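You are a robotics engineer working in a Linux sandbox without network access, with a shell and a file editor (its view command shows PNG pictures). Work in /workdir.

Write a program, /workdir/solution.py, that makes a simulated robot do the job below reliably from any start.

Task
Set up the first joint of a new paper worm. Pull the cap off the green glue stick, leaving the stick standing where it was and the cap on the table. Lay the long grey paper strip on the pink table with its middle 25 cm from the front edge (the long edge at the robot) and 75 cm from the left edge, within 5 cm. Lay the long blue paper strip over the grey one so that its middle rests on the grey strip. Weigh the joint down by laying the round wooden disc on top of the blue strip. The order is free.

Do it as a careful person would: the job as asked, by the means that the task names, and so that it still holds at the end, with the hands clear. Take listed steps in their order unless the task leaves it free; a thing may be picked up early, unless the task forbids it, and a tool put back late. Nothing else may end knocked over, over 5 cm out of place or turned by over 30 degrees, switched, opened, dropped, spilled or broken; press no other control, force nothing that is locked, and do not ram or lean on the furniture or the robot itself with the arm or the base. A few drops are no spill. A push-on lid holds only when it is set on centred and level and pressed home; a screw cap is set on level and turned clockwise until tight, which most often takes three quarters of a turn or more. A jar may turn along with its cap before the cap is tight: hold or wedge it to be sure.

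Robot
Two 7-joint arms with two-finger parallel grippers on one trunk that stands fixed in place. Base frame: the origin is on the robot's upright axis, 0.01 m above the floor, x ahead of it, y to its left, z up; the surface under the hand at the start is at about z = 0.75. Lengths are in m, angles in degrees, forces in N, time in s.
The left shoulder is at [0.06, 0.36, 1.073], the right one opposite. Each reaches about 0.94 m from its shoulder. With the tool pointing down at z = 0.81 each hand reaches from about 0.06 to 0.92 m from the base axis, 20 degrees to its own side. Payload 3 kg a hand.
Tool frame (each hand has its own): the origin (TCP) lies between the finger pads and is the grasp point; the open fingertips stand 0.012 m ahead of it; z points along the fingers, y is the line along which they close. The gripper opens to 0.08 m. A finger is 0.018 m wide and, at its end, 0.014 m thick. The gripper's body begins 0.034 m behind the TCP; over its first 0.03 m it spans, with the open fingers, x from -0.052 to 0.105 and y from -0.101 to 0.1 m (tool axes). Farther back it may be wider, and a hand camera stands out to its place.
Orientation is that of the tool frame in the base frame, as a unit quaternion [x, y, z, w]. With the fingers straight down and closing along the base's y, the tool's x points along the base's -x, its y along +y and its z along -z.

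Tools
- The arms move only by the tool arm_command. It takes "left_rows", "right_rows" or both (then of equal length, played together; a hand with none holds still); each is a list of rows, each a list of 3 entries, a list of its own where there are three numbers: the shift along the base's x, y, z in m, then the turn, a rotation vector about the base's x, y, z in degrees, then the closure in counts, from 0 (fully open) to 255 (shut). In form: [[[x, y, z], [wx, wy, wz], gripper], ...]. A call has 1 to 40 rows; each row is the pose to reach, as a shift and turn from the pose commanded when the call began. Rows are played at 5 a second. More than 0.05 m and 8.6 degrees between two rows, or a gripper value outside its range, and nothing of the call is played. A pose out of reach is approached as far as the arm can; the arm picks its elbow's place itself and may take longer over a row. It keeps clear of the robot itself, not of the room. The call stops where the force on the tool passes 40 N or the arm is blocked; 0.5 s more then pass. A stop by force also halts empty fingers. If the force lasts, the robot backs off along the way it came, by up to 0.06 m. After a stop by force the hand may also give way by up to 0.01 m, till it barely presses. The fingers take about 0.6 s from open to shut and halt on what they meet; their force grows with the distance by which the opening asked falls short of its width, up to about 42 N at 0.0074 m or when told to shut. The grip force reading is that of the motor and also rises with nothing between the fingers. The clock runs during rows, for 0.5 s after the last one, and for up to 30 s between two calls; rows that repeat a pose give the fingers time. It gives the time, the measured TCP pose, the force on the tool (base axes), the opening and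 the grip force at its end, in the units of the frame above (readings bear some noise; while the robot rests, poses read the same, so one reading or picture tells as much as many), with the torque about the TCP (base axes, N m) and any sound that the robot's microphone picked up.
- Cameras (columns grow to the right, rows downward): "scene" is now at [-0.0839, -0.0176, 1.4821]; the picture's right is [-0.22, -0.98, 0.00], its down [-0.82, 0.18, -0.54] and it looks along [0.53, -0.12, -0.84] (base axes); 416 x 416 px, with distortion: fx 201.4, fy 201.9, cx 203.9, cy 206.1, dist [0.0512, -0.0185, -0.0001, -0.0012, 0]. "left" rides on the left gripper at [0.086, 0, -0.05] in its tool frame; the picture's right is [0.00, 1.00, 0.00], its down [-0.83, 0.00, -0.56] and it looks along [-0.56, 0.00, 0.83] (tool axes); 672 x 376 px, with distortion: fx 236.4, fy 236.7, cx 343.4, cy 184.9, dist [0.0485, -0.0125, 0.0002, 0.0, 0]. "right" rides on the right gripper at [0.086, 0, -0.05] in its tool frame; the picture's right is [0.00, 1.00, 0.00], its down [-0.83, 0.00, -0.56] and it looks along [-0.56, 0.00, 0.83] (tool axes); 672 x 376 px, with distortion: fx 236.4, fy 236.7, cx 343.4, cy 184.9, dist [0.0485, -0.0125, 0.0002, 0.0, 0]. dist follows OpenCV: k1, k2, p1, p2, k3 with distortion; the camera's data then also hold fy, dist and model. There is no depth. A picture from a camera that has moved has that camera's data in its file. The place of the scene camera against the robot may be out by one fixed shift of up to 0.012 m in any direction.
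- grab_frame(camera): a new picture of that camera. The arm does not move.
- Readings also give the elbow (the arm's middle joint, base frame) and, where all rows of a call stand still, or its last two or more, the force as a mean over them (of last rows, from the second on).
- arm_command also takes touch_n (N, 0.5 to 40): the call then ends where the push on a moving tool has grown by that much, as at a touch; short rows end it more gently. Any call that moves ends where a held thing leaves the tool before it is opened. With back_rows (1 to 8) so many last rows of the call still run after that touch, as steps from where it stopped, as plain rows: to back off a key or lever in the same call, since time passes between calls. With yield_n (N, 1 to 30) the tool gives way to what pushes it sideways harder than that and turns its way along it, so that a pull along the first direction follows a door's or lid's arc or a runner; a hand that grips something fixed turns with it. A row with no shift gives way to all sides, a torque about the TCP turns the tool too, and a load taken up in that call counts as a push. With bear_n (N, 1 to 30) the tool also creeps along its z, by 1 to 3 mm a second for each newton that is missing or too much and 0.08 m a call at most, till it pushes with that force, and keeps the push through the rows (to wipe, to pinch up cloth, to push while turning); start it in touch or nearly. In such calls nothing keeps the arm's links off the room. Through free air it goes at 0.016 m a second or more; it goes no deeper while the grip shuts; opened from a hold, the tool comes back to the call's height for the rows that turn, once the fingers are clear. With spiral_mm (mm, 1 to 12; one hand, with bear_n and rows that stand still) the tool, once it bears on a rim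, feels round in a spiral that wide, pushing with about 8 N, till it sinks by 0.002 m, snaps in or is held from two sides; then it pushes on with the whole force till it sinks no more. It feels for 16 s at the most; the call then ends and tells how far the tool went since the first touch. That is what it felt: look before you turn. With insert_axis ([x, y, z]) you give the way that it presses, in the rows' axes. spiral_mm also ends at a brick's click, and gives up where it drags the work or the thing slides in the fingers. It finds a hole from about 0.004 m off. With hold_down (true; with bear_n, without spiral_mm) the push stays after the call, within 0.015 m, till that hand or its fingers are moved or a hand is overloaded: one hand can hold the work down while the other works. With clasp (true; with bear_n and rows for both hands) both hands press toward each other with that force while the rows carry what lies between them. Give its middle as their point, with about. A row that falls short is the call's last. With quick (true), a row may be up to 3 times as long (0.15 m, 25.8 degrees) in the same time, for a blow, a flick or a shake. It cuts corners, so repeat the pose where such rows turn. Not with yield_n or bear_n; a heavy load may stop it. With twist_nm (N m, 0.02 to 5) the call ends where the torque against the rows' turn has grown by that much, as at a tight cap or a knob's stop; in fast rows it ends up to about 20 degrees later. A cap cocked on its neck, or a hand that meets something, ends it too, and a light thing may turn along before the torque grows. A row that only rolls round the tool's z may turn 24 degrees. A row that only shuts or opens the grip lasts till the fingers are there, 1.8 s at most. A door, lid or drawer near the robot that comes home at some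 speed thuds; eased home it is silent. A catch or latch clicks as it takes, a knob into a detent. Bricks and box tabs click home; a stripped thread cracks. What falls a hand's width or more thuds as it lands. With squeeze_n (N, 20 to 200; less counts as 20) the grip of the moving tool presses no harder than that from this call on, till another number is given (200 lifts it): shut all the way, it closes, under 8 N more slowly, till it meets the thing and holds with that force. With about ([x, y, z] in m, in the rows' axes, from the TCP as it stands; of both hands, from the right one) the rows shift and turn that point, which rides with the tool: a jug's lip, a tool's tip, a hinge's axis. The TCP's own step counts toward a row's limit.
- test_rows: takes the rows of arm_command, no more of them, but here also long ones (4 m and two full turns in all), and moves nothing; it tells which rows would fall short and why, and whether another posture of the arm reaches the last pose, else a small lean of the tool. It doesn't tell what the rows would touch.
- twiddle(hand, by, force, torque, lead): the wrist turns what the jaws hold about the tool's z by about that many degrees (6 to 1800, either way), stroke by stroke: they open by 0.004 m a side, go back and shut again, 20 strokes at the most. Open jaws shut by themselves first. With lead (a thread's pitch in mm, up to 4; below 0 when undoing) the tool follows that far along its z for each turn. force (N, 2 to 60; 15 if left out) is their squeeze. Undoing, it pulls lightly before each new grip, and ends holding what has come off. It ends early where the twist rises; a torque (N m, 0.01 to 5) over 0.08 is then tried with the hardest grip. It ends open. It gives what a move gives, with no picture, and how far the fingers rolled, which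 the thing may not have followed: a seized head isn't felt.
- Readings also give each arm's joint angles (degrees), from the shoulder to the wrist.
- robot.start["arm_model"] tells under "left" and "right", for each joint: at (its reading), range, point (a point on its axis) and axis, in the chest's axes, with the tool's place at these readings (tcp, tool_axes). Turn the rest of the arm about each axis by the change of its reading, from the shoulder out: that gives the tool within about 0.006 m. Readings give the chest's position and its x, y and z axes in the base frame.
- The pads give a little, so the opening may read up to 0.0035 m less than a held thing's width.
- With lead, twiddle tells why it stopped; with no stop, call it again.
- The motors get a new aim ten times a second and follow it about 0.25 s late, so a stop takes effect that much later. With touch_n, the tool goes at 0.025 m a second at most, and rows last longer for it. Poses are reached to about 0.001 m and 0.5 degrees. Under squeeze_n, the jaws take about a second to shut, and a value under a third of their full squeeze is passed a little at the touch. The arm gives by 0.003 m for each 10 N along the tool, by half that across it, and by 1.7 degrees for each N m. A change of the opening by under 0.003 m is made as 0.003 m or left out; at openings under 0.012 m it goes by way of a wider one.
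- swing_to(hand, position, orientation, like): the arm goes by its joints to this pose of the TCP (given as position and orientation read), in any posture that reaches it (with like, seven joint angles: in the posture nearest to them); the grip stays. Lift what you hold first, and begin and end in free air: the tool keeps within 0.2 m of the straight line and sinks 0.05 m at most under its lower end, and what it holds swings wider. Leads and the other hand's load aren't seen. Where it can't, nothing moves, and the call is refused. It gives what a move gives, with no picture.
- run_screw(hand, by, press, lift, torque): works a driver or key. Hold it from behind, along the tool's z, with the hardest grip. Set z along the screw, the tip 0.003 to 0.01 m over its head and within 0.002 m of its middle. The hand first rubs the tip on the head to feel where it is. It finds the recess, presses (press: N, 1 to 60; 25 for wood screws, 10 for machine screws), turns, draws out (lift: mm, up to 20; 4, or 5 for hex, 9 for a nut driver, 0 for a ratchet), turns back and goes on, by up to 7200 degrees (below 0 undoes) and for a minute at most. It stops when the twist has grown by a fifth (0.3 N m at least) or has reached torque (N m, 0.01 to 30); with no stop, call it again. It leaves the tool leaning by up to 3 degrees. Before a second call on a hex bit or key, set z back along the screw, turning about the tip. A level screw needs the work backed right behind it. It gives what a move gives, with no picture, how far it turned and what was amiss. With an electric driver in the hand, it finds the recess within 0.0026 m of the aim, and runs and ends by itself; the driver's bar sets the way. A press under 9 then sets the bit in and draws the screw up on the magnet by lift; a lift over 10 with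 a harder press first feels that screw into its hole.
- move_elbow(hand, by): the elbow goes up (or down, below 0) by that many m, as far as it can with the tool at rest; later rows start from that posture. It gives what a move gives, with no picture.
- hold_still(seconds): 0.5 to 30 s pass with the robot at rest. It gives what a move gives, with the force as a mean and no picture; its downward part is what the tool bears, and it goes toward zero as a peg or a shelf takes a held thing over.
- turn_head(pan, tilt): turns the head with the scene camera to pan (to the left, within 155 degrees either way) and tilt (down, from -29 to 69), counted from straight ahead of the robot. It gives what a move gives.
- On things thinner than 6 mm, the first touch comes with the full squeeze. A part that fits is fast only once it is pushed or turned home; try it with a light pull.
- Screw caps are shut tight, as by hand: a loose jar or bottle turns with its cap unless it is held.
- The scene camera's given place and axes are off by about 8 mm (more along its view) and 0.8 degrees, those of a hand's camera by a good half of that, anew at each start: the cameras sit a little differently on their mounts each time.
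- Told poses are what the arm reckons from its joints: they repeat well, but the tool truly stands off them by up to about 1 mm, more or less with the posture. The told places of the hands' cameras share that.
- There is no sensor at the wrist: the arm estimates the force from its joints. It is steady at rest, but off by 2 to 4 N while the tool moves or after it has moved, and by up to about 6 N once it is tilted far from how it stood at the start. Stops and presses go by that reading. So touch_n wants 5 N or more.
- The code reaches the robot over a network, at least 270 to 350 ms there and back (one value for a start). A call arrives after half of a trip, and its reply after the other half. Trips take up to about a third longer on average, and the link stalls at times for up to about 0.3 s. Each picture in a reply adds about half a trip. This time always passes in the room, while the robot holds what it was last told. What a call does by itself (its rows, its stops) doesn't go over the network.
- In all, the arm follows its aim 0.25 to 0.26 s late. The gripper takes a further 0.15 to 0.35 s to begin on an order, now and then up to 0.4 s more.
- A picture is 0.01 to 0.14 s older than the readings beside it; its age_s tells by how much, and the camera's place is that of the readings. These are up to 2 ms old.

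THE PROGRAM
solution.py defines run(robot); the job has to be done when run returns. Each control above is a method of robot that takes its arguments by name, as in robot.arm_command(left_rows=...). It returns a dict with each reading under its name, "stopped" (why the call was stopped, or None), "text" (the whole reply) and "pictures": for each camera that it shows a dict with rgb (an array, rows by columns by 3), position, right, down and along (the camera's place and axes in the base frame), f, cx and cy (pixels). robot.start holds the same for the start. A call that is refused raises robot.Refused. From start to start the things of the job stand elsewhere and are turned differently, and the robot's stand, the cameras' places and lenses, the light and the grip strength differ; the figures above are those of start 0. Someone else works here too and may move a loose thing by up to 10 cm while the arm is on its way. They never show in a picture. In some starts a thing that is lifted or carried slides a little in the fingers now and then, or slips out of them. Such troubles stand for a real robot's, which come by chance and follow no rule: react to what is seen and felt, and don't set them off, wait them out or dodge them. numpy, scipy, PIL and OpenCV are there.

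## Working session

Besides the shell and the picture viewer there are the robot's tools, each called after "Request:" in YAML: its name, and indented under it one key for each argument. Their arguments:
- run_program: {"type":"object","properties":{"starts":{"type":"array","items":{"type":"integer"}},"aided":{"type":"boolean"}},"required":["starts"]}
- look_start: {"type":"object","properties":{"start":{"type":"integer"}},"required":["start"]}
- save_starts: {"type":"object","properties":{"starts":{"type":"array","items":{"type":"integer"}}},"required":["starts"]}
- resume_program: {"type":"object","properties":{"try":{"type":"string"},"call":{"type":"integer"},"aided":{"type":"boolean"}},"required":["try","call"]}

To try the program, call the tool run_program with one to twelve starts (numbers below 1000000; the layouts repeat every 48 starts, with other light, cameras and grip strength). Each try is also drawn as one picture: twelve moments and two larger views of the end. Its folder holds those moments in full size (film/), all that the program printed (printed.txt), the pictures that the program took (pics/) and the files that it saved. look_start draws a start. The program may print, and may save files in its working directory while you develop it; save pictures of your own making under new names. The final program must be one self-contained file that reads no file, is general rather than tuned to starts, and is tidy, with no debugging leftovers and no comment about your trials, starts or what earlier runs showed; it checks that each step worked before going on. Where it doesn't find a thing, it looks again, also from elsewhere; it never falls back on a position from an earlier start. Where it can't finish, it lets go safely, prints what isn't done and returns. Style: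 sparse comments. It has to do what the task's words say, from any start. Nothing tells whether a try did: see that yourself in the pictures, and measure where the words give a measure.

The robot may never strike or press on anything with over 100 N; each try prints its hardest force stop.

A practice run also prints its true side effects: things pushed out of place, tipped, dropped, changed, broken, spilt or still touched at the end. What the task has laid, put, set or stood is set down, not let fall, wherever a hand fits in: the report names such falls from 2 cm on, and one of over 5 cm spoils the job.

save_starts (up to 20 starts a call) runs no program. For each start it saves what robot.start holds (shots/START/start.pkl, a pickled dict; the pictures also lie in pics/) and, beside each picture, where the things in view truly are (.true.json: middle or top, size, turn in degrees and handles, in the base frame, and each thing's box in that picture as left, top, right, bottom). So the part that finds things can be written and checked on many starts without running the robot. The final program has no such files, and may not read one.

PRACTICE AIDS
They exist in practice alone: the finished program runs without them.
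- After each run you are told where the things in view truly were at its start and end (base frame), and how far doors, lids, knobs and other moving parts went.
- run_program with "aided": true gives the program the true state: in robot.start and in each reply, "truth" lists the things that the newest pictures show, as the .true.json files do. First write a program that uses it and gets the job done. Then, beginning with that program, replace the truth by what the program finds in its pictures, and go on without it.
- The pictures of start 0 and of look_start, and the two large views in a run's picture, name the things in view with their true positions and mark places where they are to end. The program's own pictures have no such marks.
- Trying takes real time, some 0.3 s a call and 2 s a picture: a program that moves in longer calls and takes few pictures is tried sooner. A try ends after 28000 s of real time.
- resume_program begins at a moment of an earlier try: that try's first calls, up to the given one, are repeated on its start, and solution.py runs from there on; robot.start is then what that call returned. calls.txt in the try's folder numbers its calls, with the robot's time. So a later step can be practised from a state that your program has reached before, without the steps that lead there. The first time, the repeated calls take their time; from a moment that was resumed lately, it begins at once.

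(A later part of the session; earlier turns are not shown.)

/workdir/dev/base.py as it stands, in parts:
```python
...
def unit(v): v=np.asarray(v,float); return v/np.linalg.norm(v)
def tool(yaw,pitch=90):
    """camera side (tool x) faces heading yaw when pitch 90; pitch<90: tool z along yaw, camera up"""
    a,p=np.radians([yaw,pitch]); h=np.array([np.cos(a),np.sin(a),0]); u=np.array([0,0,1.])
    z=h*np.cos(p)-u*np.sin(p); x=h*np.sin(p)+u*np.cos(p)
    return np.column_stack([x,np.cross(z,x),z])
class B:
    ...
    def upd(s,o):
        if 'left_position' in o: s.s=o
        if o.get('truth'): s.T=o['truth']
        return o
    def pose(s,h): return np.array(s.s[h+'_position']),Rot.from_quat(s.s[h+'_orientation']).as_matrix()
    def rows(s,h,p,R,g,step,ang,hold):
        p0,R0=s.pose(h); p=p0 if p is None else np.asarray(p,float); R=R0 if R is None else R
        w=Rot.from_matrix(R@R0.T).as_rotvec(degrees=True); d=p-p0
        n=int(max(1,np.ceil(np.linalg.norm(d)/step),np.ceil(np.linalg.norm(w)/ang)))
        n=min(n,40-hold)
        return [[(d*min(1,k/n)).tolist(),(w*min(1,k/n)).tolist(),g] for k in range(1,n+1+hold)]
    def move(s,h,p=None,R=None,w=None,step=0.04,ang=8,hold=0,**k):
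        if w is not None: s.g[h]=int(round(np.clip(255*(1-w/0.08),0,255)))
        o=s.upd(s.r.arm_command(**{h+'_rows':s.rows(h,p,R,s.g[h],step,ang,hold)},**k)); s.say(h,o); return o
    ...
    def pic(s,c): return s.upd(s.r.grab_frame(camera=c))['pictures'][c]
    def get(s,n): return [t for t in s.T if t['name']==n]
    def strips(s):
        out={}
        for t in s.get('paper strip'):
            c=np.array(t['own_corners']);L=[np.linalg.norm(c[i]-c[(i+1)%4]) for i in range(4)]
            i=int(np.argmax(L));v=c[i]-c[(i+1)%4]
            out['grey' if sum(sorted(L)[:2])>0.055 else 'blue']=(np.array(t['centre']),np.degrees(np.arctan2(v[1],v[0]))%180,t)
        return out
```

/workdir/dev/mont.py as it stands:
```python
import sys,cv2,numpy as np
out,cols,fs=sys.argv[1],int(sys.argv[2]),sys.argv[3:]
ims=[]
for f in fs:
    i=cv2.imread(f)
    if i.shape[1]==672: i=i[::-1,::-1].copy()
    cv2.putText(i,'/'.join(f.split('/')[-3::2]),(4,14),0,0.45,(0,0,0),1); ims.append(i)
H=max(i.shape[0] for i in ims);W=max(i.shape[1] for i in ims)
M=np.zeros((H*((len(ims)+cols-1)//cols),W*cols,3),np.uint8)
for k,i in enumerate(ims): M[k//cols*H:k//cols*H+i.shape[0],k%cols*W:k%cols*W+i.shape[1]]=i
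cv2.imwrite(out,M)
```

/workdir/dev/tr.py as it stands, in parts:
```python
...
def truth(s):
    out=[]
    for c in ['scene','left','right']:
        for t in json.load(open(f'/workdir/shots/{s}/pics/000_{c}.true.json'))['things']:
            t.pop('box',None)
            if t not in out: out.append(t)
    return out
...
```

View /workdir/v/a.png

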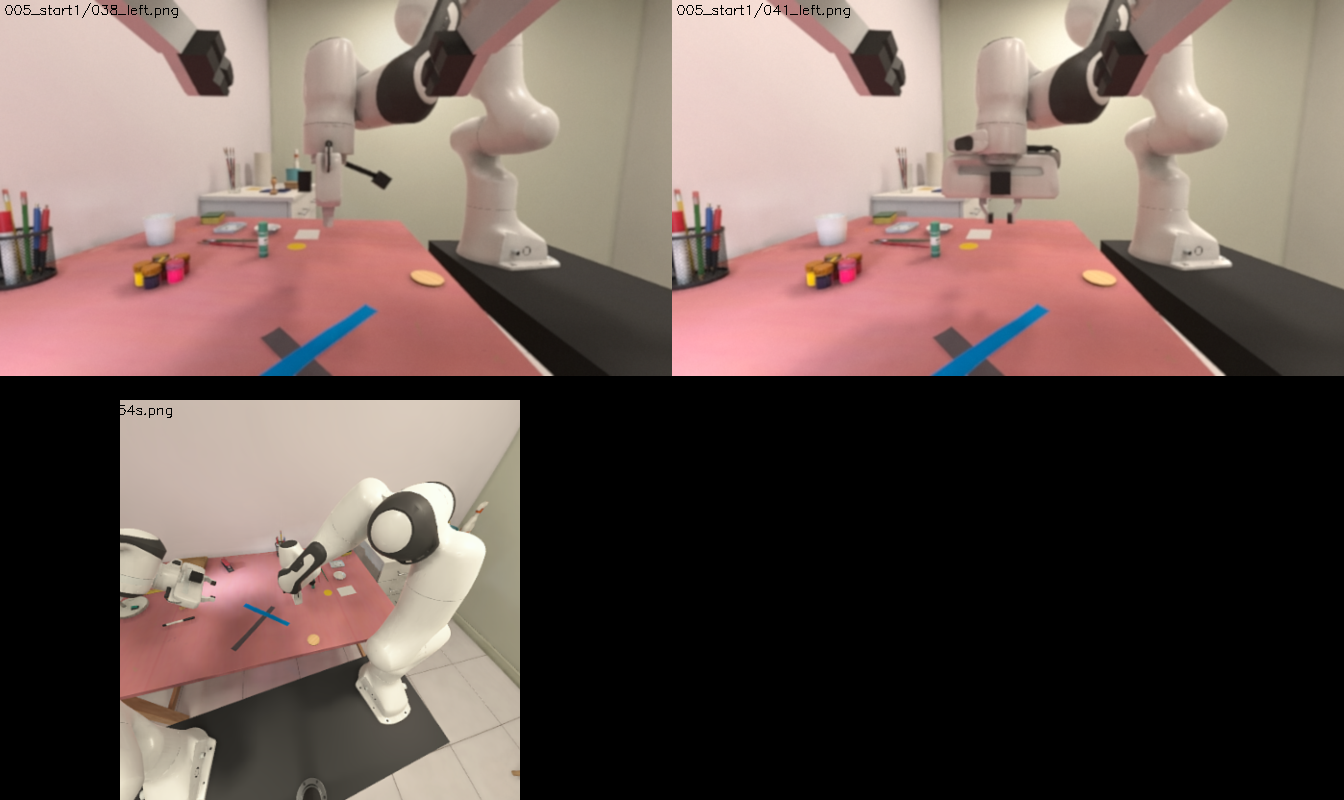

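```bash
cd /workdir; cat > dev/kin.py <<'E'
import sys; sys.path.insert(0,'/workdir/dev')
from base import *; from tr import truth; from sheet import P
from scipy.optimize import least_squares
AM=P(0)['arm_model']
def fk(h,q,pts=False):
    m=AM[h]; R=np.eye(3); t=np.zeros(3); J=[]
    for i in range(7):
        a=unit(m['axis'][i]); p=np.array(m['point'][i]); J.append(R@p+t+[0,0,1.073])
        r=cv2.Rodrigues(a*np.radians(q[i]-m['at'][i]))[0]
        t=t+R@(p-r@p); R=R@r
    o=(R@np.array(m['tcp'])+t+[0,0,1.073],R@np.array(m['tool_axes']).T)
    return o+(J,) if pts else o
def ik(h,p,R,q0=None):
    m=AM[h]; lo,hi=np.array(m['range']).T; q0=np.array(m['at'] if q0 is None else q0)
    def f(q):
        a,b=fk(h,q); return np.r_[(a-p)*1000,Rot.from_matrix(b@R.T).as_rotvec(degrees=True)*3,(q-q0)*0.003]
    r=least_squares(f,q0,bounds=(lo,hi),max_nfev=100); return r.x,np.linalg.norm(r.fun[:6])
if __name__=='__main__':
  for s in (28,10,1,18,0,23,7):
    g=[t for t in truth(s) if t['name']=='glue cap'][0]['centre']; print(s,g)
    for yaw in (100,110,120,130,140):
        l=[ik('left',np.array(g),tool(yaw,180-ps)) for ps in(45,30,60)]; r=ik('right',np.array(g)-[0,0,.027],tool(yaw,20))
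        print('  ',yaw,'L',l[0][0].round(),[round(x[1]) for x in l],'R',r[0].round(),round(r[1]))
E
python3 dev/kin.py
```

```text
28 [0.653, -0.318, 0.832]
   100 L [ 38.  89.  33.  27.   0.  33. -51.] [1, 0, 17] R [-23.  52.  13.  94.  52.  81.  36.] 0
   110 L [ 36.  82.  29.  41.  -6.  20. -35.] [0, 0, 12] R [-22.  56.  12.  85.  44.  89.  37.] 0
   120 L [ 39.  80.  20.  44. -10.  14. -16.] [0, 0, 9] R [-20.  62.  12.  74.  37.  98.  37.] 0
   130 L [ 45.  78.   8.  45. -13.  12.   5.] [0, 0, 8] R [-18.  68.  13.  62.  31. 107.  37.] 0
   140 L [ 50.  78.  -4.  45. -15.  14.  24.] [0, 0, 9] R [-15.  77.  14.  45.  24. 119.  36.] 0
10 [0.707, -0.251, 0.839]
   100 L [ 26.  81.  36.  42.   1.  31. -58.] [0, 0, 11] R [-19.  58.  17.  83.  52.  78.  44.] 0
   110 L [ 25.  78.  34.  50.  -6.  20. -42.] [0, 0, 5] R [-17.  63.  16.  72.  45.  88.  45.] 0
   120 L [ 28.  76.  27.  53. -11.  13. -24.] [0, 0, 1] R [-15.  72.  18.  57.  37.  99.  47.] 0
   130 L [ 35.  73.  14.  55. -14.   9.  -4.] [0, 0, 0] R [-18.  93.  52.  27.   0. 114.  58.] 3
   140 L [ 42.  72.   1.  55. -14.   8.  15.] [0, 0, 0] R [-16.  91.  48.  27.  -0. 116.  52.] 21
1 [0.661, -0.274, 0.84]
   100 L [ 23.  76.  39.  57.  -5.  21. -51.] [0, 0, 0] R [-21.  51.  14.  95.  54.  78.  38.] 0
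   110 L [ 25.  74.  34.  61. -13.  13. -33.] [0, 0, 0] R [-19.  56.  14.  86.  46.  86.  39.] 0
   120 L [ 31.  71.  24.  63. -16.   7. -14.] [0, 0, 0] R [-17.  61.  14.  75.  39.  95.  39.] 0
   130 L [ 39.  68.   9.  64. -16.   4.   5.] [0, 0, 0] R [-15.  67.  14.  63.  33. 105.  39.] 0
   140 L [ 49.  67.  -6.  64. -14.   4.  23.] [0, 0, 0] R [-12.  77.  16.  45.  26. 117.  39.] 0
18 [0.727, -0.189, 0.824]
   100 L [ 16.  76.  39.  57.   3.  26. -64.] [0, 0, 0] R [-15.  63.  20.  77.  52.  73.  47.] 0
   110 L [ 15.  75.  39.  62.  -9.  16. -46.] [0, 0, 0] R [-13.  70.  20.  64.  44.  84.  49.] 0
   120 L [ 18.  73.  32.  65. -16.   8. -27.] [0, 0, 0] R [-10.  81.  22.  44.  35.  98.  53.] 0
   130 L [ 26.  70.  19.  66. -17.   3.  -8.] [0, 0, 0] R [-14.  94.  55.  27.  -0. 106.  60.] 14
   140 L [ 36.  68.   3.  67. -14.   1.  10.] [0, 0, 0] R [-12.  92.  50.  27.  -0. 109.  55.] 33
0 [0.71, -0.187, 0.824]
   100 L [ 14.  73.  39.  65.   4.  21. -65.] [0, 0, 0] R [-15.  60.  20.  83.  54.  72.  44.] 0
   110 L [ 13.  73.  39.  69. -11.  12. -44.] [0, 0, 0] R [-13.  66.  19.  71.  46.  82.  47.] 0
   120 L [ 17.  70.  31.  71. -19.   5. -23.] [0, 0, 0] R [-11.  74.  20.  56.  38.  94.  49.] 0
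   130 L [ 26.  66.  17.  72. -18.  -0.  -5.] [0, 0, 0] R [-13.  95.  54.  27.   0. 108.  60.] 4
   140 L [ 38.  64.   1.  73. -13.  -2.  12.] [0, 0, 0] R [-11.  92.  50.  27.  -0. 111.  55.] 23
23 [0.722, -0.107, 0.827]
   100 L [  3.  67.  41.  79.   8.  19. -73.] [0, 0, 0] R [-9. 63. 23. 78. 55. 67. 48.] 0
   110 L [ -0.  69.  44.  82. -15.  10. -47.] [0, 0, 0] R [-8. 69. 22. 66. 46. 78. 51.] 0
   120 L [  4.  66.  37.  84. -24.   2. -25.] [0, 0, 0] R [-5. 79. 24. 47. 38. 91. 55.] 0
   130 L [ 14.  61.  23.  85. -23.  -5.  -8.] [0, 0, 0] R [ -8.  95.  57.  27.   0. 101.  63.] 12
   140 L [ 28.  58.   6.  86. -16.  -9.   6.] [0, 0, 0] R [ -6.  93.  54.  27.  -0. 104.  59.] 32
7 [0.628, -0.164, 0.83]
   100 L [ -1.  68.  48.  93. -25.   8. -42.] [0, 0, 0] R [-13.  48.  18. 104.  62.  67.  35.] 0
   110 L [  6.  62.  39.  94. -28.  -1. -25.] [0, 0, 0] R [-12.  52.  17.  96.  53.  75.  37.] 0
   120 L [ 18.  56.  24.  96. -28.  -9.  -6.] [0, 0, 0] R [-11.  56.  17.  88.  45.  83.  39.] 0
   130 L [ 33.  53.   8.  97. -17. -14.   3.] [0, 0, 0] R [-8. 61. 16. 78. 38. 92. 39.] 0
   140 L [ 47.  52.  -6.  98.  -4. -15.  10.] [0, 4, 0] R [ -6.  67.  16.  66.  31. 102.  39.] 0
```

```bash
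cd /workdir; cat > dev/e4.py <<'E'
def run(robot):
    b=B(robot); zt=b.get('pink craft table')[0]['top'][2]
    g=np.array(b.get('glue cap')[0]['centre']); g[2]=zt; Z=np.array([0,0,1.])
    def show():
        print('   ',[(t['name'],t['centre'],t['tilt'],t['yaw']) for t in b.get('glue cap')+b.get('glue stick')])
    def test(h,p,R):
        print('TEST',robot.test_rows(**{h+'_rows':b.rows(h,p,R,b.g[h],0.01,8,0)}))
    yaw=110
    RR=tool(yaw,20); RL=tool(yaw,135)
    hd=np.array([np.cos(np.radians(yaw)),np.sin(np.radians(yaw)),0])
    pr=g+0.048*Z-0.002*hd; pl=g+0.078*Z
    b.move('right',pr-0.07*hd+0.12*Z,RR,w=0.06); print(b.s['right_joint angles'],b.s['right_elbow'])
    b.pic('right')
    b.move('right',pr-0.06*hd+0.02*Z,RR)
    b.pic('right')
    b.move('left',pl+0.07*hd+0.1*Z,RL,w=0.06); print(b.s['left_joint angles'],b.s['left_elbow'])
    b.move('left',pl+0.06*hd+0.01*Z,RL)
    b.pic('left')
    b.move('right',pr,RR,step=0.01)
    b.move('right',w=0,hold=3); b.pic('right'); show()
    test('left',pl,RL)
    b.move('left',pl,RL,step=0.01,touch_n=8)
    b.move('left',w=0,hold=3); b.pic('left'); show()
    for k in range(3):
        b.move('left',b.pose('left')[0]+0.004*Z,step=0.002); print(b.s['text'][-200:])
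    b.move('left',pl+0.03*Z,step=0.003); b.pic('left'); show()
    b.move('left',pl+0.03*Z+0.08*hd,step=0.02)
    b.move('right',w=0.06,hold=3)
    b.move('right',pr-0.06*hd+0.02*Z,RR,step=0.02); b.pic('right'); show()
    b.move('right',pr-0.07*hd+0.15*Z,RR)
E
cat dev/base.py dev/e4.py > solution.py
```

```text
(no output)
```

Request:
run_program:
  starts: [1]
  aided: true

```text
start 1: the program ran to its end; ended at 38 s after 24 calls; force stops 0; side effects: glue stick/cap is still touched; picture: runs/006_start1/film.png
truly, at the start (base frame, m): glue stick middle [0.661, -0.274, 0.809], turned -95.0 degrees; paper strip middle [0.795, 0.169, 0.767], its own corners [[0.938, 0.127, 0.767], [0.664, 0.239, 0.77], [0.654, 0.211, 0.77], [0.927, 0.1, 0.767]], 100% lying open; pink craft table top [0.717, 0.043, 0.766], turned -95.0 degrees; paper strip middle [0.722, -0.104, 0.767], its own corners [[0.824, 0.006, 0.767], [0.604, -0.195, 0.767], [0.621, -0.215, 0.767], [0.84, -0.013, 0.767]], 100% lying open; wooden disc middle [0.305, -0.159, 0.769], turned 122.0 degrees; glue cap middle [0.661, -0.274, 0.84], turned -95.0 degrees; paper circle middle [0.589, -0.348, 0.766], its own corners [[0.572, -0.328, 0.766], [0.569, -0.366, 0.766], [0.607, -0.369, 0.766], [0.61, -0.331, 0.766]], 100% lying open; glue stick knob middle [0.661, -0.274, 0.772], turned to -0.0 degrees (shut 0.0, open 360.0); paper slip middle [0.569, -0.467, 0.766], its own corners [[0.533, -0.414, 0.766], [0.532, -0.519, 0.766], [0.606, -0.52, 0.766], [0.607, -0.415, 0.766]], 100% lying open; mixing dish middle [0.704, -0.478, 0.777], turned -95.0 degrees; jar cap middle [0.822, -0.128, 0.801], turned -95.0 degrees; paint brush middle [0.786, -0.35, 0.77], turned -13.0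 degrees; jar cap middle [0.8, -0.181, 0.801], turned -95.0 degrees; paint brush middle [0.778, -0.388, 0.77], turned -1.0 degrees; jar cap middle [0.794, -0.151, 0.801], turned -95.0 degrees; paint jar middle [0.822, -0.128, 0.786], turned -95.0 degrees
truly, at the end (base frame, m): glue stick middle [0.661, -0.274, 0.809], turned -95.0 degrees; paper strip middle [0.795, 0.169, 0.767], its own corners [[0.938, 0.127, 0.767], [0.664, 0.239, 0.77], [0.654, 0.211, 0.77], [0.927, 0.1, 0.767]], 100% lying open; pink craft table top [0.717, 0.043, 0.766], turned -95.0 degrees; paper strip middle [0.722, -0.104, 0.767], its own corners [[0.824, 0.006, 0.767], [0.604, -0.195, 0.767], [0.621, -0.215, 0.767], [0.84, -0.013, 0.767]], 100% lying open; wooden disc middle [0.305, -0.159, 0.769], turned 122.0 degrees; glue cap middle [0.633, -0.199, 0.87], turned -95.0 degrees; glue middle [0.661, -0.274, 0.813], slid to -0.0 (shut 0.0, open 0.004); glue stick knob middle [0.661, -0.274, 0.772], turned to -0.0 degrees (shut 0.0, open 360.0); jar cap middle [0.8, -0.181, 0.801], turned -95.0 degrees; jar cap middle [0.794, -0.151, 0.801], turned -95.0 degrees; paper circle middle [0.589, -0.348, 0.766], its own corners [[0.572, -0.328, 0.766], [0.569, -0.366, 0.766], [0.607, -0.369, 0.766], [0.61, -0.331, 0.766]], 100% lying open; paint jar middle [0.8, -0.181, 0.786], turned -95.0 degrees; paint jar middle [0.794, -0.151, 0.786], turned -95.0 degrees; jar cap middle [0.824, -0.16, 0.801], turned -95.0 degrees; jar cap middle [0.822, -0.128, 0.801], turned -95.0 degrees; paint jar middle [0.824, -0.16, 0.786], turned -95.0 degrees
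truly, parts that move: glue stick knob turns from 0 (shut) to 360 (open) degrees: -0 at the start, -0 to -0 on the way, -0 at the end; glue slides from 0 (shut) to 4 (open) mm: -0 at the start, -0 to -0 on the way, -0 at the end
 0.805]}, {'name': 'paint brush', 'centre': [0.778, -0.388, 0.77], 'size': [0.192, 0.008, 0.008], 'yaw': -1.0, 'tilt': 22, 'foot_top_z': [0.765, 0.775]}, {'name': 'jar cap', 'centre': [0.794, -0.151, 0.801], 'size': [0.028, 0.028, 0.012], 'yaw': -95.0, 'tilt': 0, 'foot_top_z': [0.794, 0.807]}, {'name': 'paint jar', 'centre': [0.794, -0.151, 0.786], 'size': [0.027, 0.027, 0.039], 'yaw': -95.0, 'tilt': 0, 'foot_top_z': [0.766, 0.805]}, {'name': 'jar cap', 'centre': [0.824, -0.16, 0.801], 'size': [0.028, 0.028, 0.012], 'yaw': -95.0, 'tilt': 0, 'foot_top_z': [0.794, 0.807]}, {'name': 'jar cap', 'centre': [0.843, -0.183, 0.801], 'size': [0.028, 0.028, 0.012], 'yaw': -95.0, 'tilt': 0, 'foot_top_z': [0.794, 0.807]}], 'pictures': {}}
left t 19.7 [ 0.6598 -0.2742  0.8444] F [-0.4, -1.3, 0.5] op 0.0601 0.1 stop None []
left t 21.8 [ 0.6609 -0.2736  0.8446] F [2.3, -0.7, 0.5] op 0.0229 44.2 stop None []
    [('glue cap', [0.66, -0.274, 0.84], 0, -95.0), ('glue stick', [0.661, -0.274, 0.809], 0, -95.0)]
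left t 23.8 [ 0.6613 -0.2737  0.8457] F [2.1, -0.1, -4.0] op 0.0229 44.2 stop None []
1909]
left joints allow a turn about the tool's z of: [200.0, -190.0]
chest position: [0.0, 0.0001, 1.073]
chest axes: [[1.0, 0.0, 0.0], [0.0, 1.0, 0.0], [0.0, 0.0, 1.0]]
head pan, tilt: [-19.5, 46.3]
left t 25.2 [ 0.6609 -0.2736  0.8474] F [5.2, -0.8, -8.5] op 0.0229 44.4 stop None []
1918]
left joints allow a turn about the tool's z of: [200.0, -190.0]
chest position: [0.0, 0.0001, 1.073]
chest axes: [[1.0, 0.0, 0.0], [0.0, 1.0, 0.0], [0.0, 0.0, 1.0]]
head pan, tilt: [-19.5, 46.3]
left t 26.7 [ 0.6609 -0.2732  0.8488] F [6.1, -1.3, -12.3] op 0.0229 43.8 stop None []
.192]
left joints allow a turn about the tool's z of: [200.0, -190.0]
chest position: [0.0, 0.0001, 1.073]
chest axes: [[1.0, 0.0, 0.0], [0.0, 1.0, 0.0], [0.0, 0.0, 1.0]]
head pan, tilt: [-19.5, 46.3]
left t 29.4 [ 0.6607 -0.2749  0.8814] F [0.8, -1.6, -0.2] op 0.0229 44.1 stop None []
    [('glue cap', [0.66, -0.275, 0.877], 0, -95.0), ('glue stick', [0.661, -0.274, 0.809], 0, -95.0)]
left t 31.9 [ 0.6329 -0.1992  0.8743] F [0.2, -1.2, -0.1] op 0.0229 44.2 stop None []
right t 33.9 [ 0.6618 -0.2761  0.8144] F [0.8, -1.9, 4.9] op 0.0599 0.0 stop None []
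right t 35.6 [ 0.6817 -0.3325  0.8336] F [1.4, 0.1, 2.4] op 0.0599 0.0 stop None []
    [('glue cap', [0.633, -0.199, 0.87], 0, -95.0), ('glue stick', [0.661, -0.274, 0.809], 0, -95.0)]
right t 37.8 [ 0.6857 -0.3414  0.9641] F [-0.1, -0.8, 2.0] op 0.0599 0.1 stop None []
```

```bash
cd /workdir; head -11 runs/006_start1/printed.txt | cut -c1-300; python3 dev/mont.py v/a.png 2 $(ls runs/006_start1/pics/*.png | tail -7) runs/006_start1/film/07*
```

```text
right t 3.1 [ 0.6851 -0.3421  0.9347] F [0.0, -2.4, 3.8] op 0.0601 0.1 stop None []
[-14.8, 47.9, 0.1, 78.0, 52.5, 103.5, 43.3] [0.34, -0.4339, 1.2241]
right t 5.3 [ 0.6822 -0.3319  0.8333] F [2.1, -0.7, 1.9] op 0.0601 0.1 stop None []
left t 9.0 [ 0.6371 -0.2082  0.9445] F [0.4, -2.1, -0.8] op 0.0601 0.1 stop None []
[14.7, 49.4, 35.9, 90.5, -0.9, 8.4, -38.1] [0.3219, 0.241, 1.228]
left t 10.4 [ 0.6409 -0.2177  0.8532] F [1.3, -1.0, -0.1] op 0.0601 0.1 stop None []
right t 13.2 [ 0.6619 -0.276   0.8144] F [1.7, -2.7, 3.0] op 0.0601 0.1 stop None []
right t 15.5 [ 0.6619 -0.2763  0.8144] F [1.8, -2.5, 3.1] op 0.0209 43.4 stop None []
    [('glue cap', [0.661, -0.274, 0.84], 0, -95.0), ('glue stick', [0.661, -0.274, 0.809], 0, -95.0)]
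TEST {'stopped': None, 'text': 'every row is in reach', 'every row is in reach': '', 'truth': [{'name': 'glue stick', 'centre': [0.661, -0.274, 0.809], 'size': [0.022, 0.022, 0.061], 'yaw': -95.0, 'tilt': 0, 'foot_top_z': [0.779, 0.84]}, {'name': 'paper strip', 'centre': [0.795, 0.169, 0.767], 'corn
left t 19.7 [ 0.6598 -0.2742  0.8444] F [-0.4, -1.3, 0.5] op 0.0601 0.1 stop None []
```

View /workdir/v/a.png

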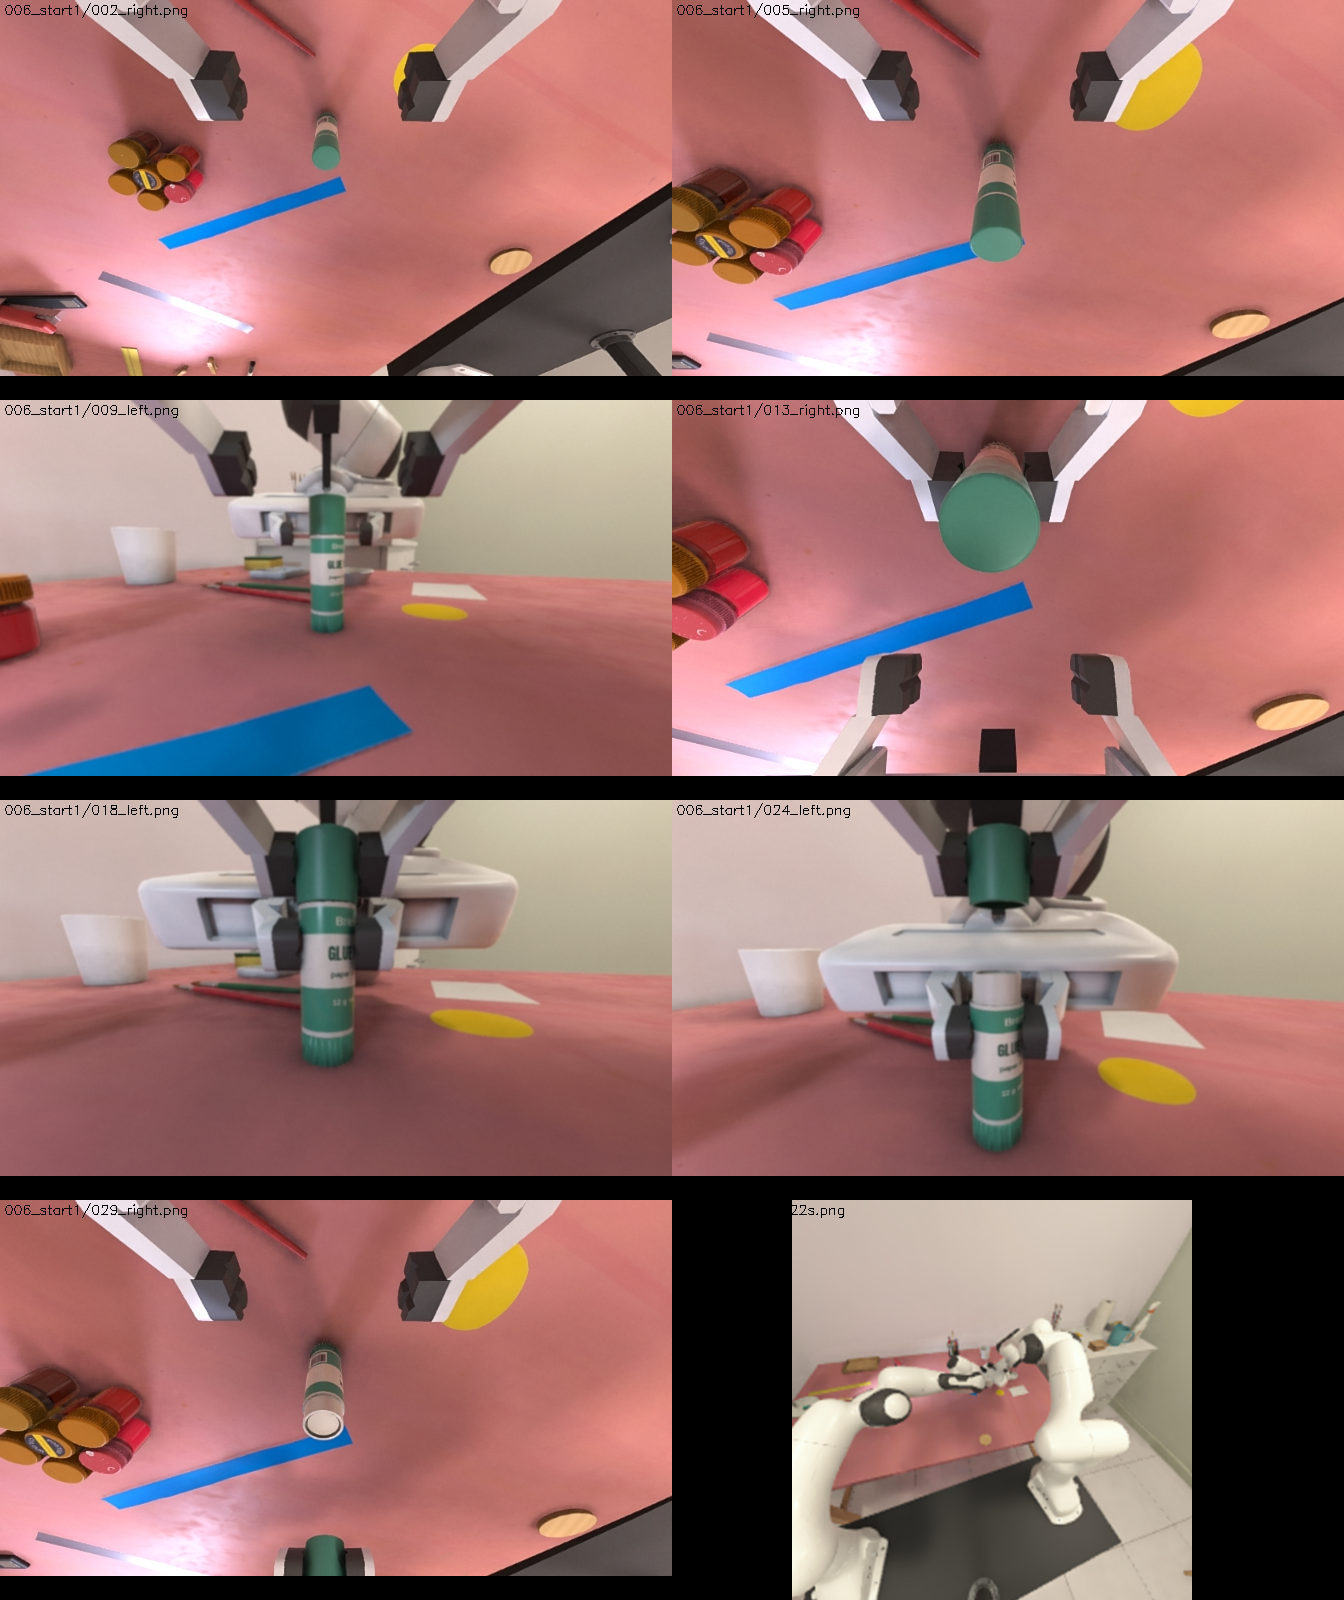

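```bash
cd /workdir; cat > dev/e5.py <<'E'
def run(robot):
    b=B(robot); zt=0.766; b.g['left']=255; Z=np.array([0,0,1.])
    def show():
        print('   ',[(t['name'],t['centre'],t['tilt'],t['yaw']) for t in b.get('glue cap')+b.get('glue stick')])
    def show2():
        for k,v in b.strips().items(): print('   ',k,v[0],round(v[1],1),v[2]['top_z'])
    def land(h,c,R):
        b.move(h,[c[0],c[1],zt+0.16],R)
        b.move(h,[c[0],c[1],zt+0.025],R)
        b.move(h,[c[0],c[1],zt],R,step=0.003,touch_n=5)
        return b.pose(h)[0]
    b.move('right',[0.4,-0.45,1.1],tool(180,70))
    b.move('left',[0.47,-0.2,zt+0.09],tool(110,115))
    b.move('left',[0.47,-0.2,zt+0.03],tool(110,115))
    b.move('left',[0.47,-0.2,zt],step=0.002,touch_n=5); b.pic('left'); show(); print(b.s['left_ft_torque'])
    b.move('left',w=0.03,hold=2); show()
    b.move('left',w=0.06,hold=2); b.pic('left'); show()
    b.move('left',[0.47,-0.2,zt+0.1]); b.pic('left'); show()
    b.move('left',[0.42,0.33,1.1],tool(270,85)); b.pic('left')
    b.move('right',[0.38,-0.2,1.1],tool(180,75)); b.pic('right')
    b.move('left',[0.5,0.2,1.1],tool(180,85)); b.pic('left')
    S=b.strips(); b.say=lambda *a:0
    G=np.array([0.536,0.039])
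    c,a,_=S['grey']
    p=land('left',c,tool(a+90))
    b.move('left',[*G,p[2]],tool(135+90),step=0.015,ang=4,bear_n=8)
    b.move('left',[*G,zt+0.15])
    b.move('left',[0.45,0.4,1.05],tool(180))
    c,a,_=S['blue']
    p=land('right',c,tool(a+90))
    u=np.array([1,-1])/2**.5; k=dict(bear_n=12,hold_down=True)
    b.move('right',[*(G+0.19*u),p[2]],tool(135),step=0.015,ang=4,**k)
    b.move('right',w=0.072,hold=3,**k)
    for d in (0.14,0.1,0.05,0):
        b.move('right',[*(G+d*u),b.pose('right')[0][2]],step=0.01,ang=4,**k)
        show2(); print(b.s['right_contact_force'],b.s['right_ft_torque'])
    b.move('right',w=0.08,hold=3,**k)
    b.move('right',[*G,zt+0.1]); show2()
E
cat dev/base.py dev/e5.py > solution.py
```

```text
(no output)
```

Request:
resume_program:
  try: "006_start1"
  call: 24
  aided: true

```text
start 1: the program ran to its end; ended at 103 s after 33 calls; force stops 0; side effects: none; picture: runs/007_start1/film.png
truly, at the start (base frame, m): glue stick middle [0.661, -0.274, 0.809], turned -95.0 degrees; paper strip middle [0.795, 0.169, 0.767], its own corners [[0.938, 0.127, 0.767], [0.664, 0.239, 0.77], [0.654, 0.211, 0.77], [0.927, 0.1, 0.767]], 100% lying open; pink craft table top [0.717, 0.043, 0.766], turned -95.0 degrees; paper strip middle [0.722, -0.104, 0.767], its own corners [[0.824, 0.006, 0.767], [0.604, -0.195, 0.767], [0.621, -0.215, 0.767], [0.84, -0.013, 0.767]], 100% lying open; wooden disc middle [0.305, -0.159, 0.769], turned 122.0 degrees; glue cap middle [0.661, -0.274, 0.84], turned -95.0 degrees; paper circle middle [0.589, -0.348, 0.766], its own corners [[0.572, -0.328, 0.766], [0.569, -0.366, 0.766], [0.607, -0.369, 0.766], [0.61, -0.331, 0.766]], 100% lying open; glue stick knob middle [0.661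, -0.274, 0.772], turned to -0.0 degrees (shut 0.0, open 360.0); paper slip middle [0.569, -0.467, 0.766], its own corners [[0.533, -0.414, 0.766], [0.532, -0.519, 0.766], [0.606, -0.52, 0.766], [0.607, -0.415, 0.766]], 100% lying open; mixing dish middle [0.704, -0.478, 0.777], turned -95.0 degrees; jar cap middle [0.822, -0.128, 0.801], turned -95.0 degrees; paint brush middle [0.786, -0.35, 0.77], turned -13.0 degrees; jar cap middle [0.8, -0.181, 0.801], turned -95.0 degrees; paint brush middle [0.778, -0.388, 0.77], turned -1.0 degrees; jar cap middle [0.794, -0.151, 0.801], turned -95.0 degrees; paint jar middle [0.822, -0.128, 0.786], turned -95.0 degrees
truly, at the end (base frame, m): glue stick middle [0.661, -0.274, 0.809], turned -95.0 degrees; paper strip middle [0.417, 0.151, 0.767], its own corners [[0.535, 0.061, 0.767], [0.32, 0.264, 0.769], [0.3, 0.242, 0.769], [0.515, 0.039, 0.768]], 100% lying open; pink craft table top [0.717, 0.043, 0.766], turned -95.0 degrees; paper strip middle [0.529, 0.035, 0.767], its own corners [[0.626, 0.148, 0.767], [0.414, -0.061, 0.767], [0.432, -0.08, 0.767], [0.643, 0.13, 0.767]], 100% lying open; wooden disc middle [0.305, -0.159, 0.769], turned 122.0 degrees; glue cap middle [0.463, -0.18, 0.778], turned -79.0 degrees; pen cap middle [0.623, 0.407, 0.772], turned -176.0 degrees; jar cap middle [0.794, -0.151, 0.801], turned -95.0 degrees; paint jar middle [0.794, -0.151, 0.786], turned -95.0 degrees; felt pen middle [0.619, 0.461, 0.773], turned -176.0 degrees; jar cap middle [0.822, -0.128, 0.801], turned -95.0 degrees; glue middle [0.661, -0.274, 0.813], slid to -0.0 (shut 0.0, open 0.004); paint jar middle [0.822, -0.128, 0.786], turned -95.0 degrees; glue stick knob middle [0.661, -0.274, 0.772], turned to -0.0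 degrees (shut 0.0, open 360.0); jar cap middle [0.8, -0.181, 0.801], turned -95.0 degrees; paint jar middle [0.8, -0.181, 0.786], turned -95.0 degrees
truly, parts that move: glue stick knob turns from 0 (shut) to 360 (open) degrees: -0 at the start, -0 to -0 on the way, -0 at the end; glue slides from 0 (shut) to 4 (open) mm: -0 at the start, -0 to -0 on the way, -0 at the end; stapler head turns from 4 (shut) to 0 (open) degrees: 4 at the start, 4 to 4 on the way, 4 at the end; staple magazine turns from 0 (shut) to 7 (open) degrees: 7 at the start, 7 to 7 on the way, 7 at the end; peg's sprung half turns from 0 (shut) to 14 (open) degrees: -0 at the start, -0 to -0 on the way, -0 at the end; peg's sprung half turns from 0 (shut) to 14 (open) degrees: -0 at the start, -0 to -0 on the way, -0 at the end; peg's sprung half turns from 0 (shut) to 14 (open) degrees: -0 at the start, -0 to -0 on the way, -0 at the end
right t 40.8 [ 0.4005 -0.4499  1.0992] F [2.8, 1.0, 1.3] op 0.0599 0.1 stop None []
left t 42.9 [ 0.4701 -0.2001  0.8564] F [-0.9, -1.0, 0.3] op 0.0229 43.5 stop None []
left t 44.1 [ 0.4696 -0.1997  0.7962] F [0.1, -1.7, -0.1] op 0.0229 44.0 stop None []
left t 45.6 [ 0.47   -0.1996  0.7885] F [0.0, -1.5, 0.3] op 0.0 33.2 stop stopped in row 4 (left hand): the held thing left the tool; the commanded pose is now the measured one []
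    [('glue cap', [0.463, -0.18, 0.778], 0, -79.0), ('glue stick', [0.661, -0.274, 0.809], 0, -95.0)]
[0.11, -0.17, -0.09]
left t 48.1 [ 0.47   -0.1997  0.7888] F [0.0, -1.4, 0.5] op 0.03 0.0 stop None []
    [('glue cap', [0.463, -0.18, 0.778], 0, -79.0), ('glue stick', [0.661, -0.274, 0.809], 0, -95.0)]
left t 50.0 [ 0.47   -0.1997  0.7888] F [0.0, -1.4, 0.4] op 0.0601 0.1 stop None []
    [('glue cap', [0.463, -0.18, 0.778], 0, -79.0), ('glue stick', [0.661, -0.274, 0.809], 0, -95.0)]
left t 51.8 [ 0.4704 -0.1995  0.8655] F [0.4, -1.7, 0.2] op 0.0601 0.1 stop None []
    [('glue cap', [0.463, -0.18, 0.778], 0, -79.0), ('glue stick', [0.661, -0.274, 0.809], 0, -95.0)]
left t 57.6 [0.4194 0.3303 1.1   ] F [0.2, -1.9, -0.3] op 0.0601 0.0 stop None []
right t 60.5 [ 0.38   -0.1997  1.0998] F [0.8, -0.4, 2.2] op 0.0599 0.0 stop None []
left t 64.4 [0.5004 0.1998 1.1003] F [0.2, -0.9, -1.8] op 0.0601 0.1 stop None []
    grey [0.521 0.054 0.767] 135.0 0.769
    blue [ 0.632 -0.064  0.767] 44.5 0.767
[1.6, -4.1, 10.9] [0.25, 0.08, 0.02]
    grey [0.492 0.082 0.767] 135.1 0.769
    blue [ 0.602 -0.036  0.767] 44.3 0.767
[3.6, -0.8, 11.7] [0.02, 0.42, 0.15]
    grey [0.455 0.116 0.767] 136.4 0.769
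    blue [0.567 0.    0.767] 44.5 0.767
[3.9, -2.8, 13.8] [0.05, 0.35, 0.14]
    grey [0.418 0.151 0.767] 136.9 0.769
    blue [0.531 0.036 0.767] 44.2 0.767
[3.0, -2.3, 12.0] [0.09, 0.17, -0.09]
    grey [0.417 0.151 0.767] 136.6 0.769
    blue [0.529 0.035 0.767] 44.6 0.768
```

```bash
cd /workdir; python3 dev/mont.py v/a.png 2 $(ls runs/007_start1/pics/*.png | tail -6)
```

```text
(no output)
```

View /workdir/v/a.png

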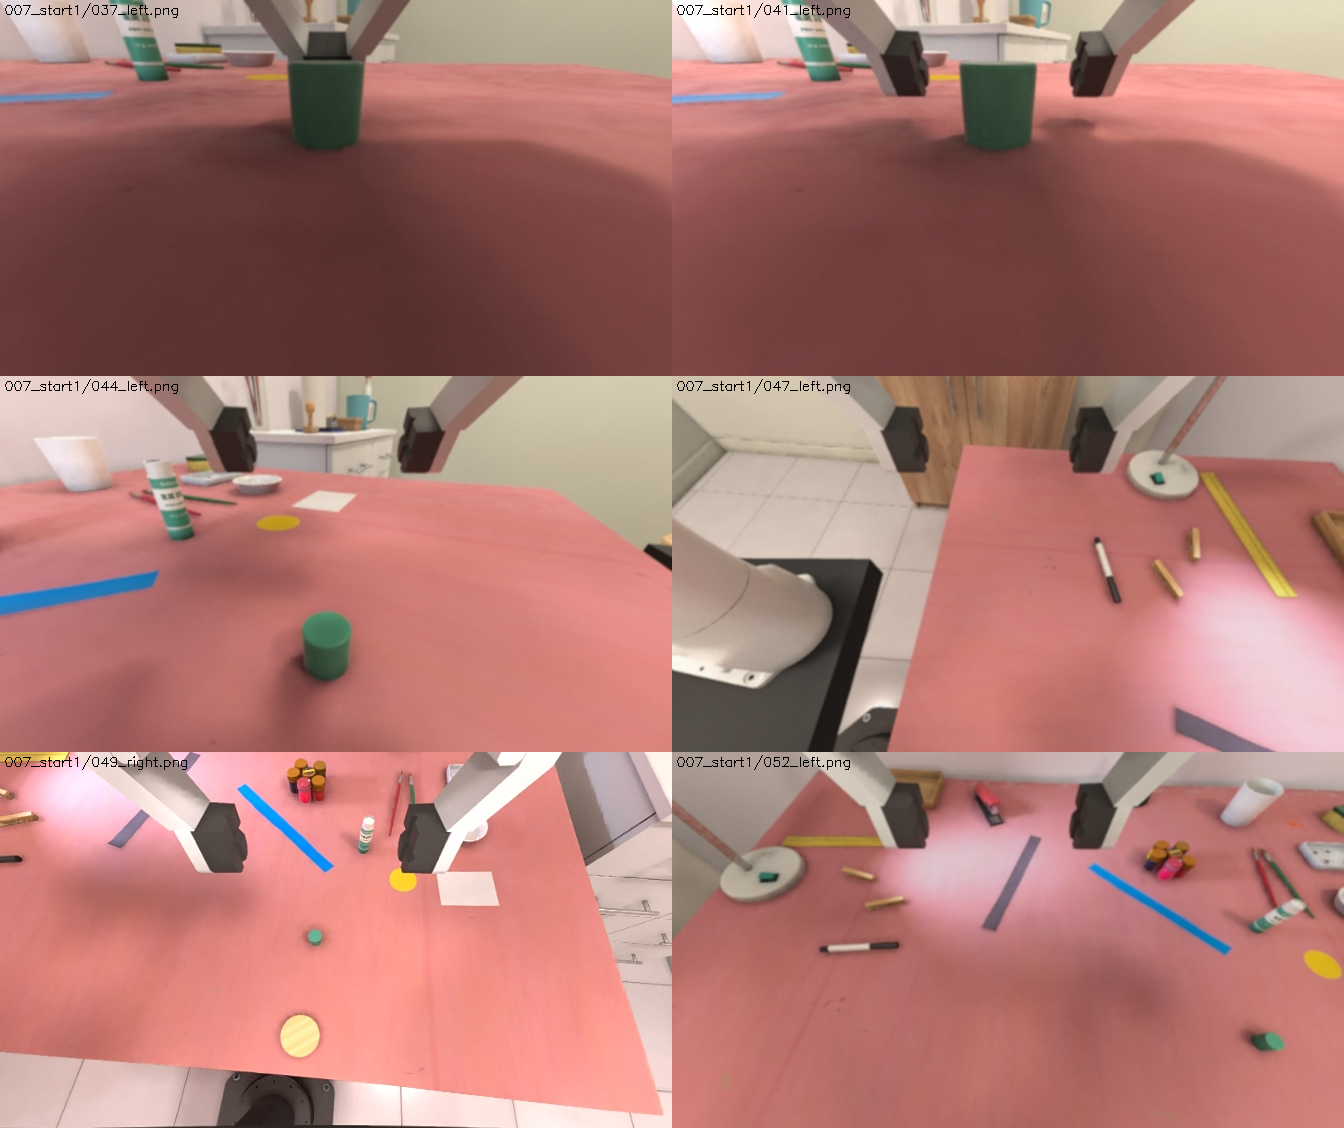

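```bash
cd /workdir; sed -n 46,52p runs/007_start1/calls.txt; cat > dev/e6.py <<'E'
def run(robot):
    b=B(robot); zt=0.766; Z=np.array([0,0,1.])
    def go(d,w=(0,0,0),g=0,n=1):
        o=b.upd(robot.arm_command(right_rows=[[(np.array(d)*k/n).tolist(),(np.array(w)*k/n).tolist(),g] for k in range(1,n+1)]))
        p,R=b.pose('right'); S=b.strips()
        print(p,'tilt',np.degrees(R[2,:2]).round(2),o['right_contact_force'],(R.T@o['right_ft_torque']).round(2),o['right_opening'],o['stopped'],[(k,v[0],v[2]['top_z']) for k,v in S.items()])
    G=np.array([0.536,0.039,0]); u=np.array([1,-1,0])/2**.5
    print(b.s['right_opening'])
    go([0,0,0.01]); go([0,0,0],n=3); go([0,0,-0.01],n=3)
    go([0,0,-0.005],n=3)
    p=b.pose('right')[0]; d=G+0.19*u-p; d[2]=0
    go(d,(0,0,2.6),n=4)
    go([0,0,0],g=26,n=2)
    for k in range(4): go(-0.0475*u,g=26,n=5)
    go([0,0,0],g=0,n=2)
    go([0,0,0.05],n=3)
E
cat dev/base.py dev/e6.py > solution.py
```

```text
46 81.3 s arm_command
47 84.2 s arm_command
48 85.9 s arm_command
49 88.0 s arm_command
50 89.6 s arm_command
51 91.5 s arm_command
52 93.7 s arm_command
```

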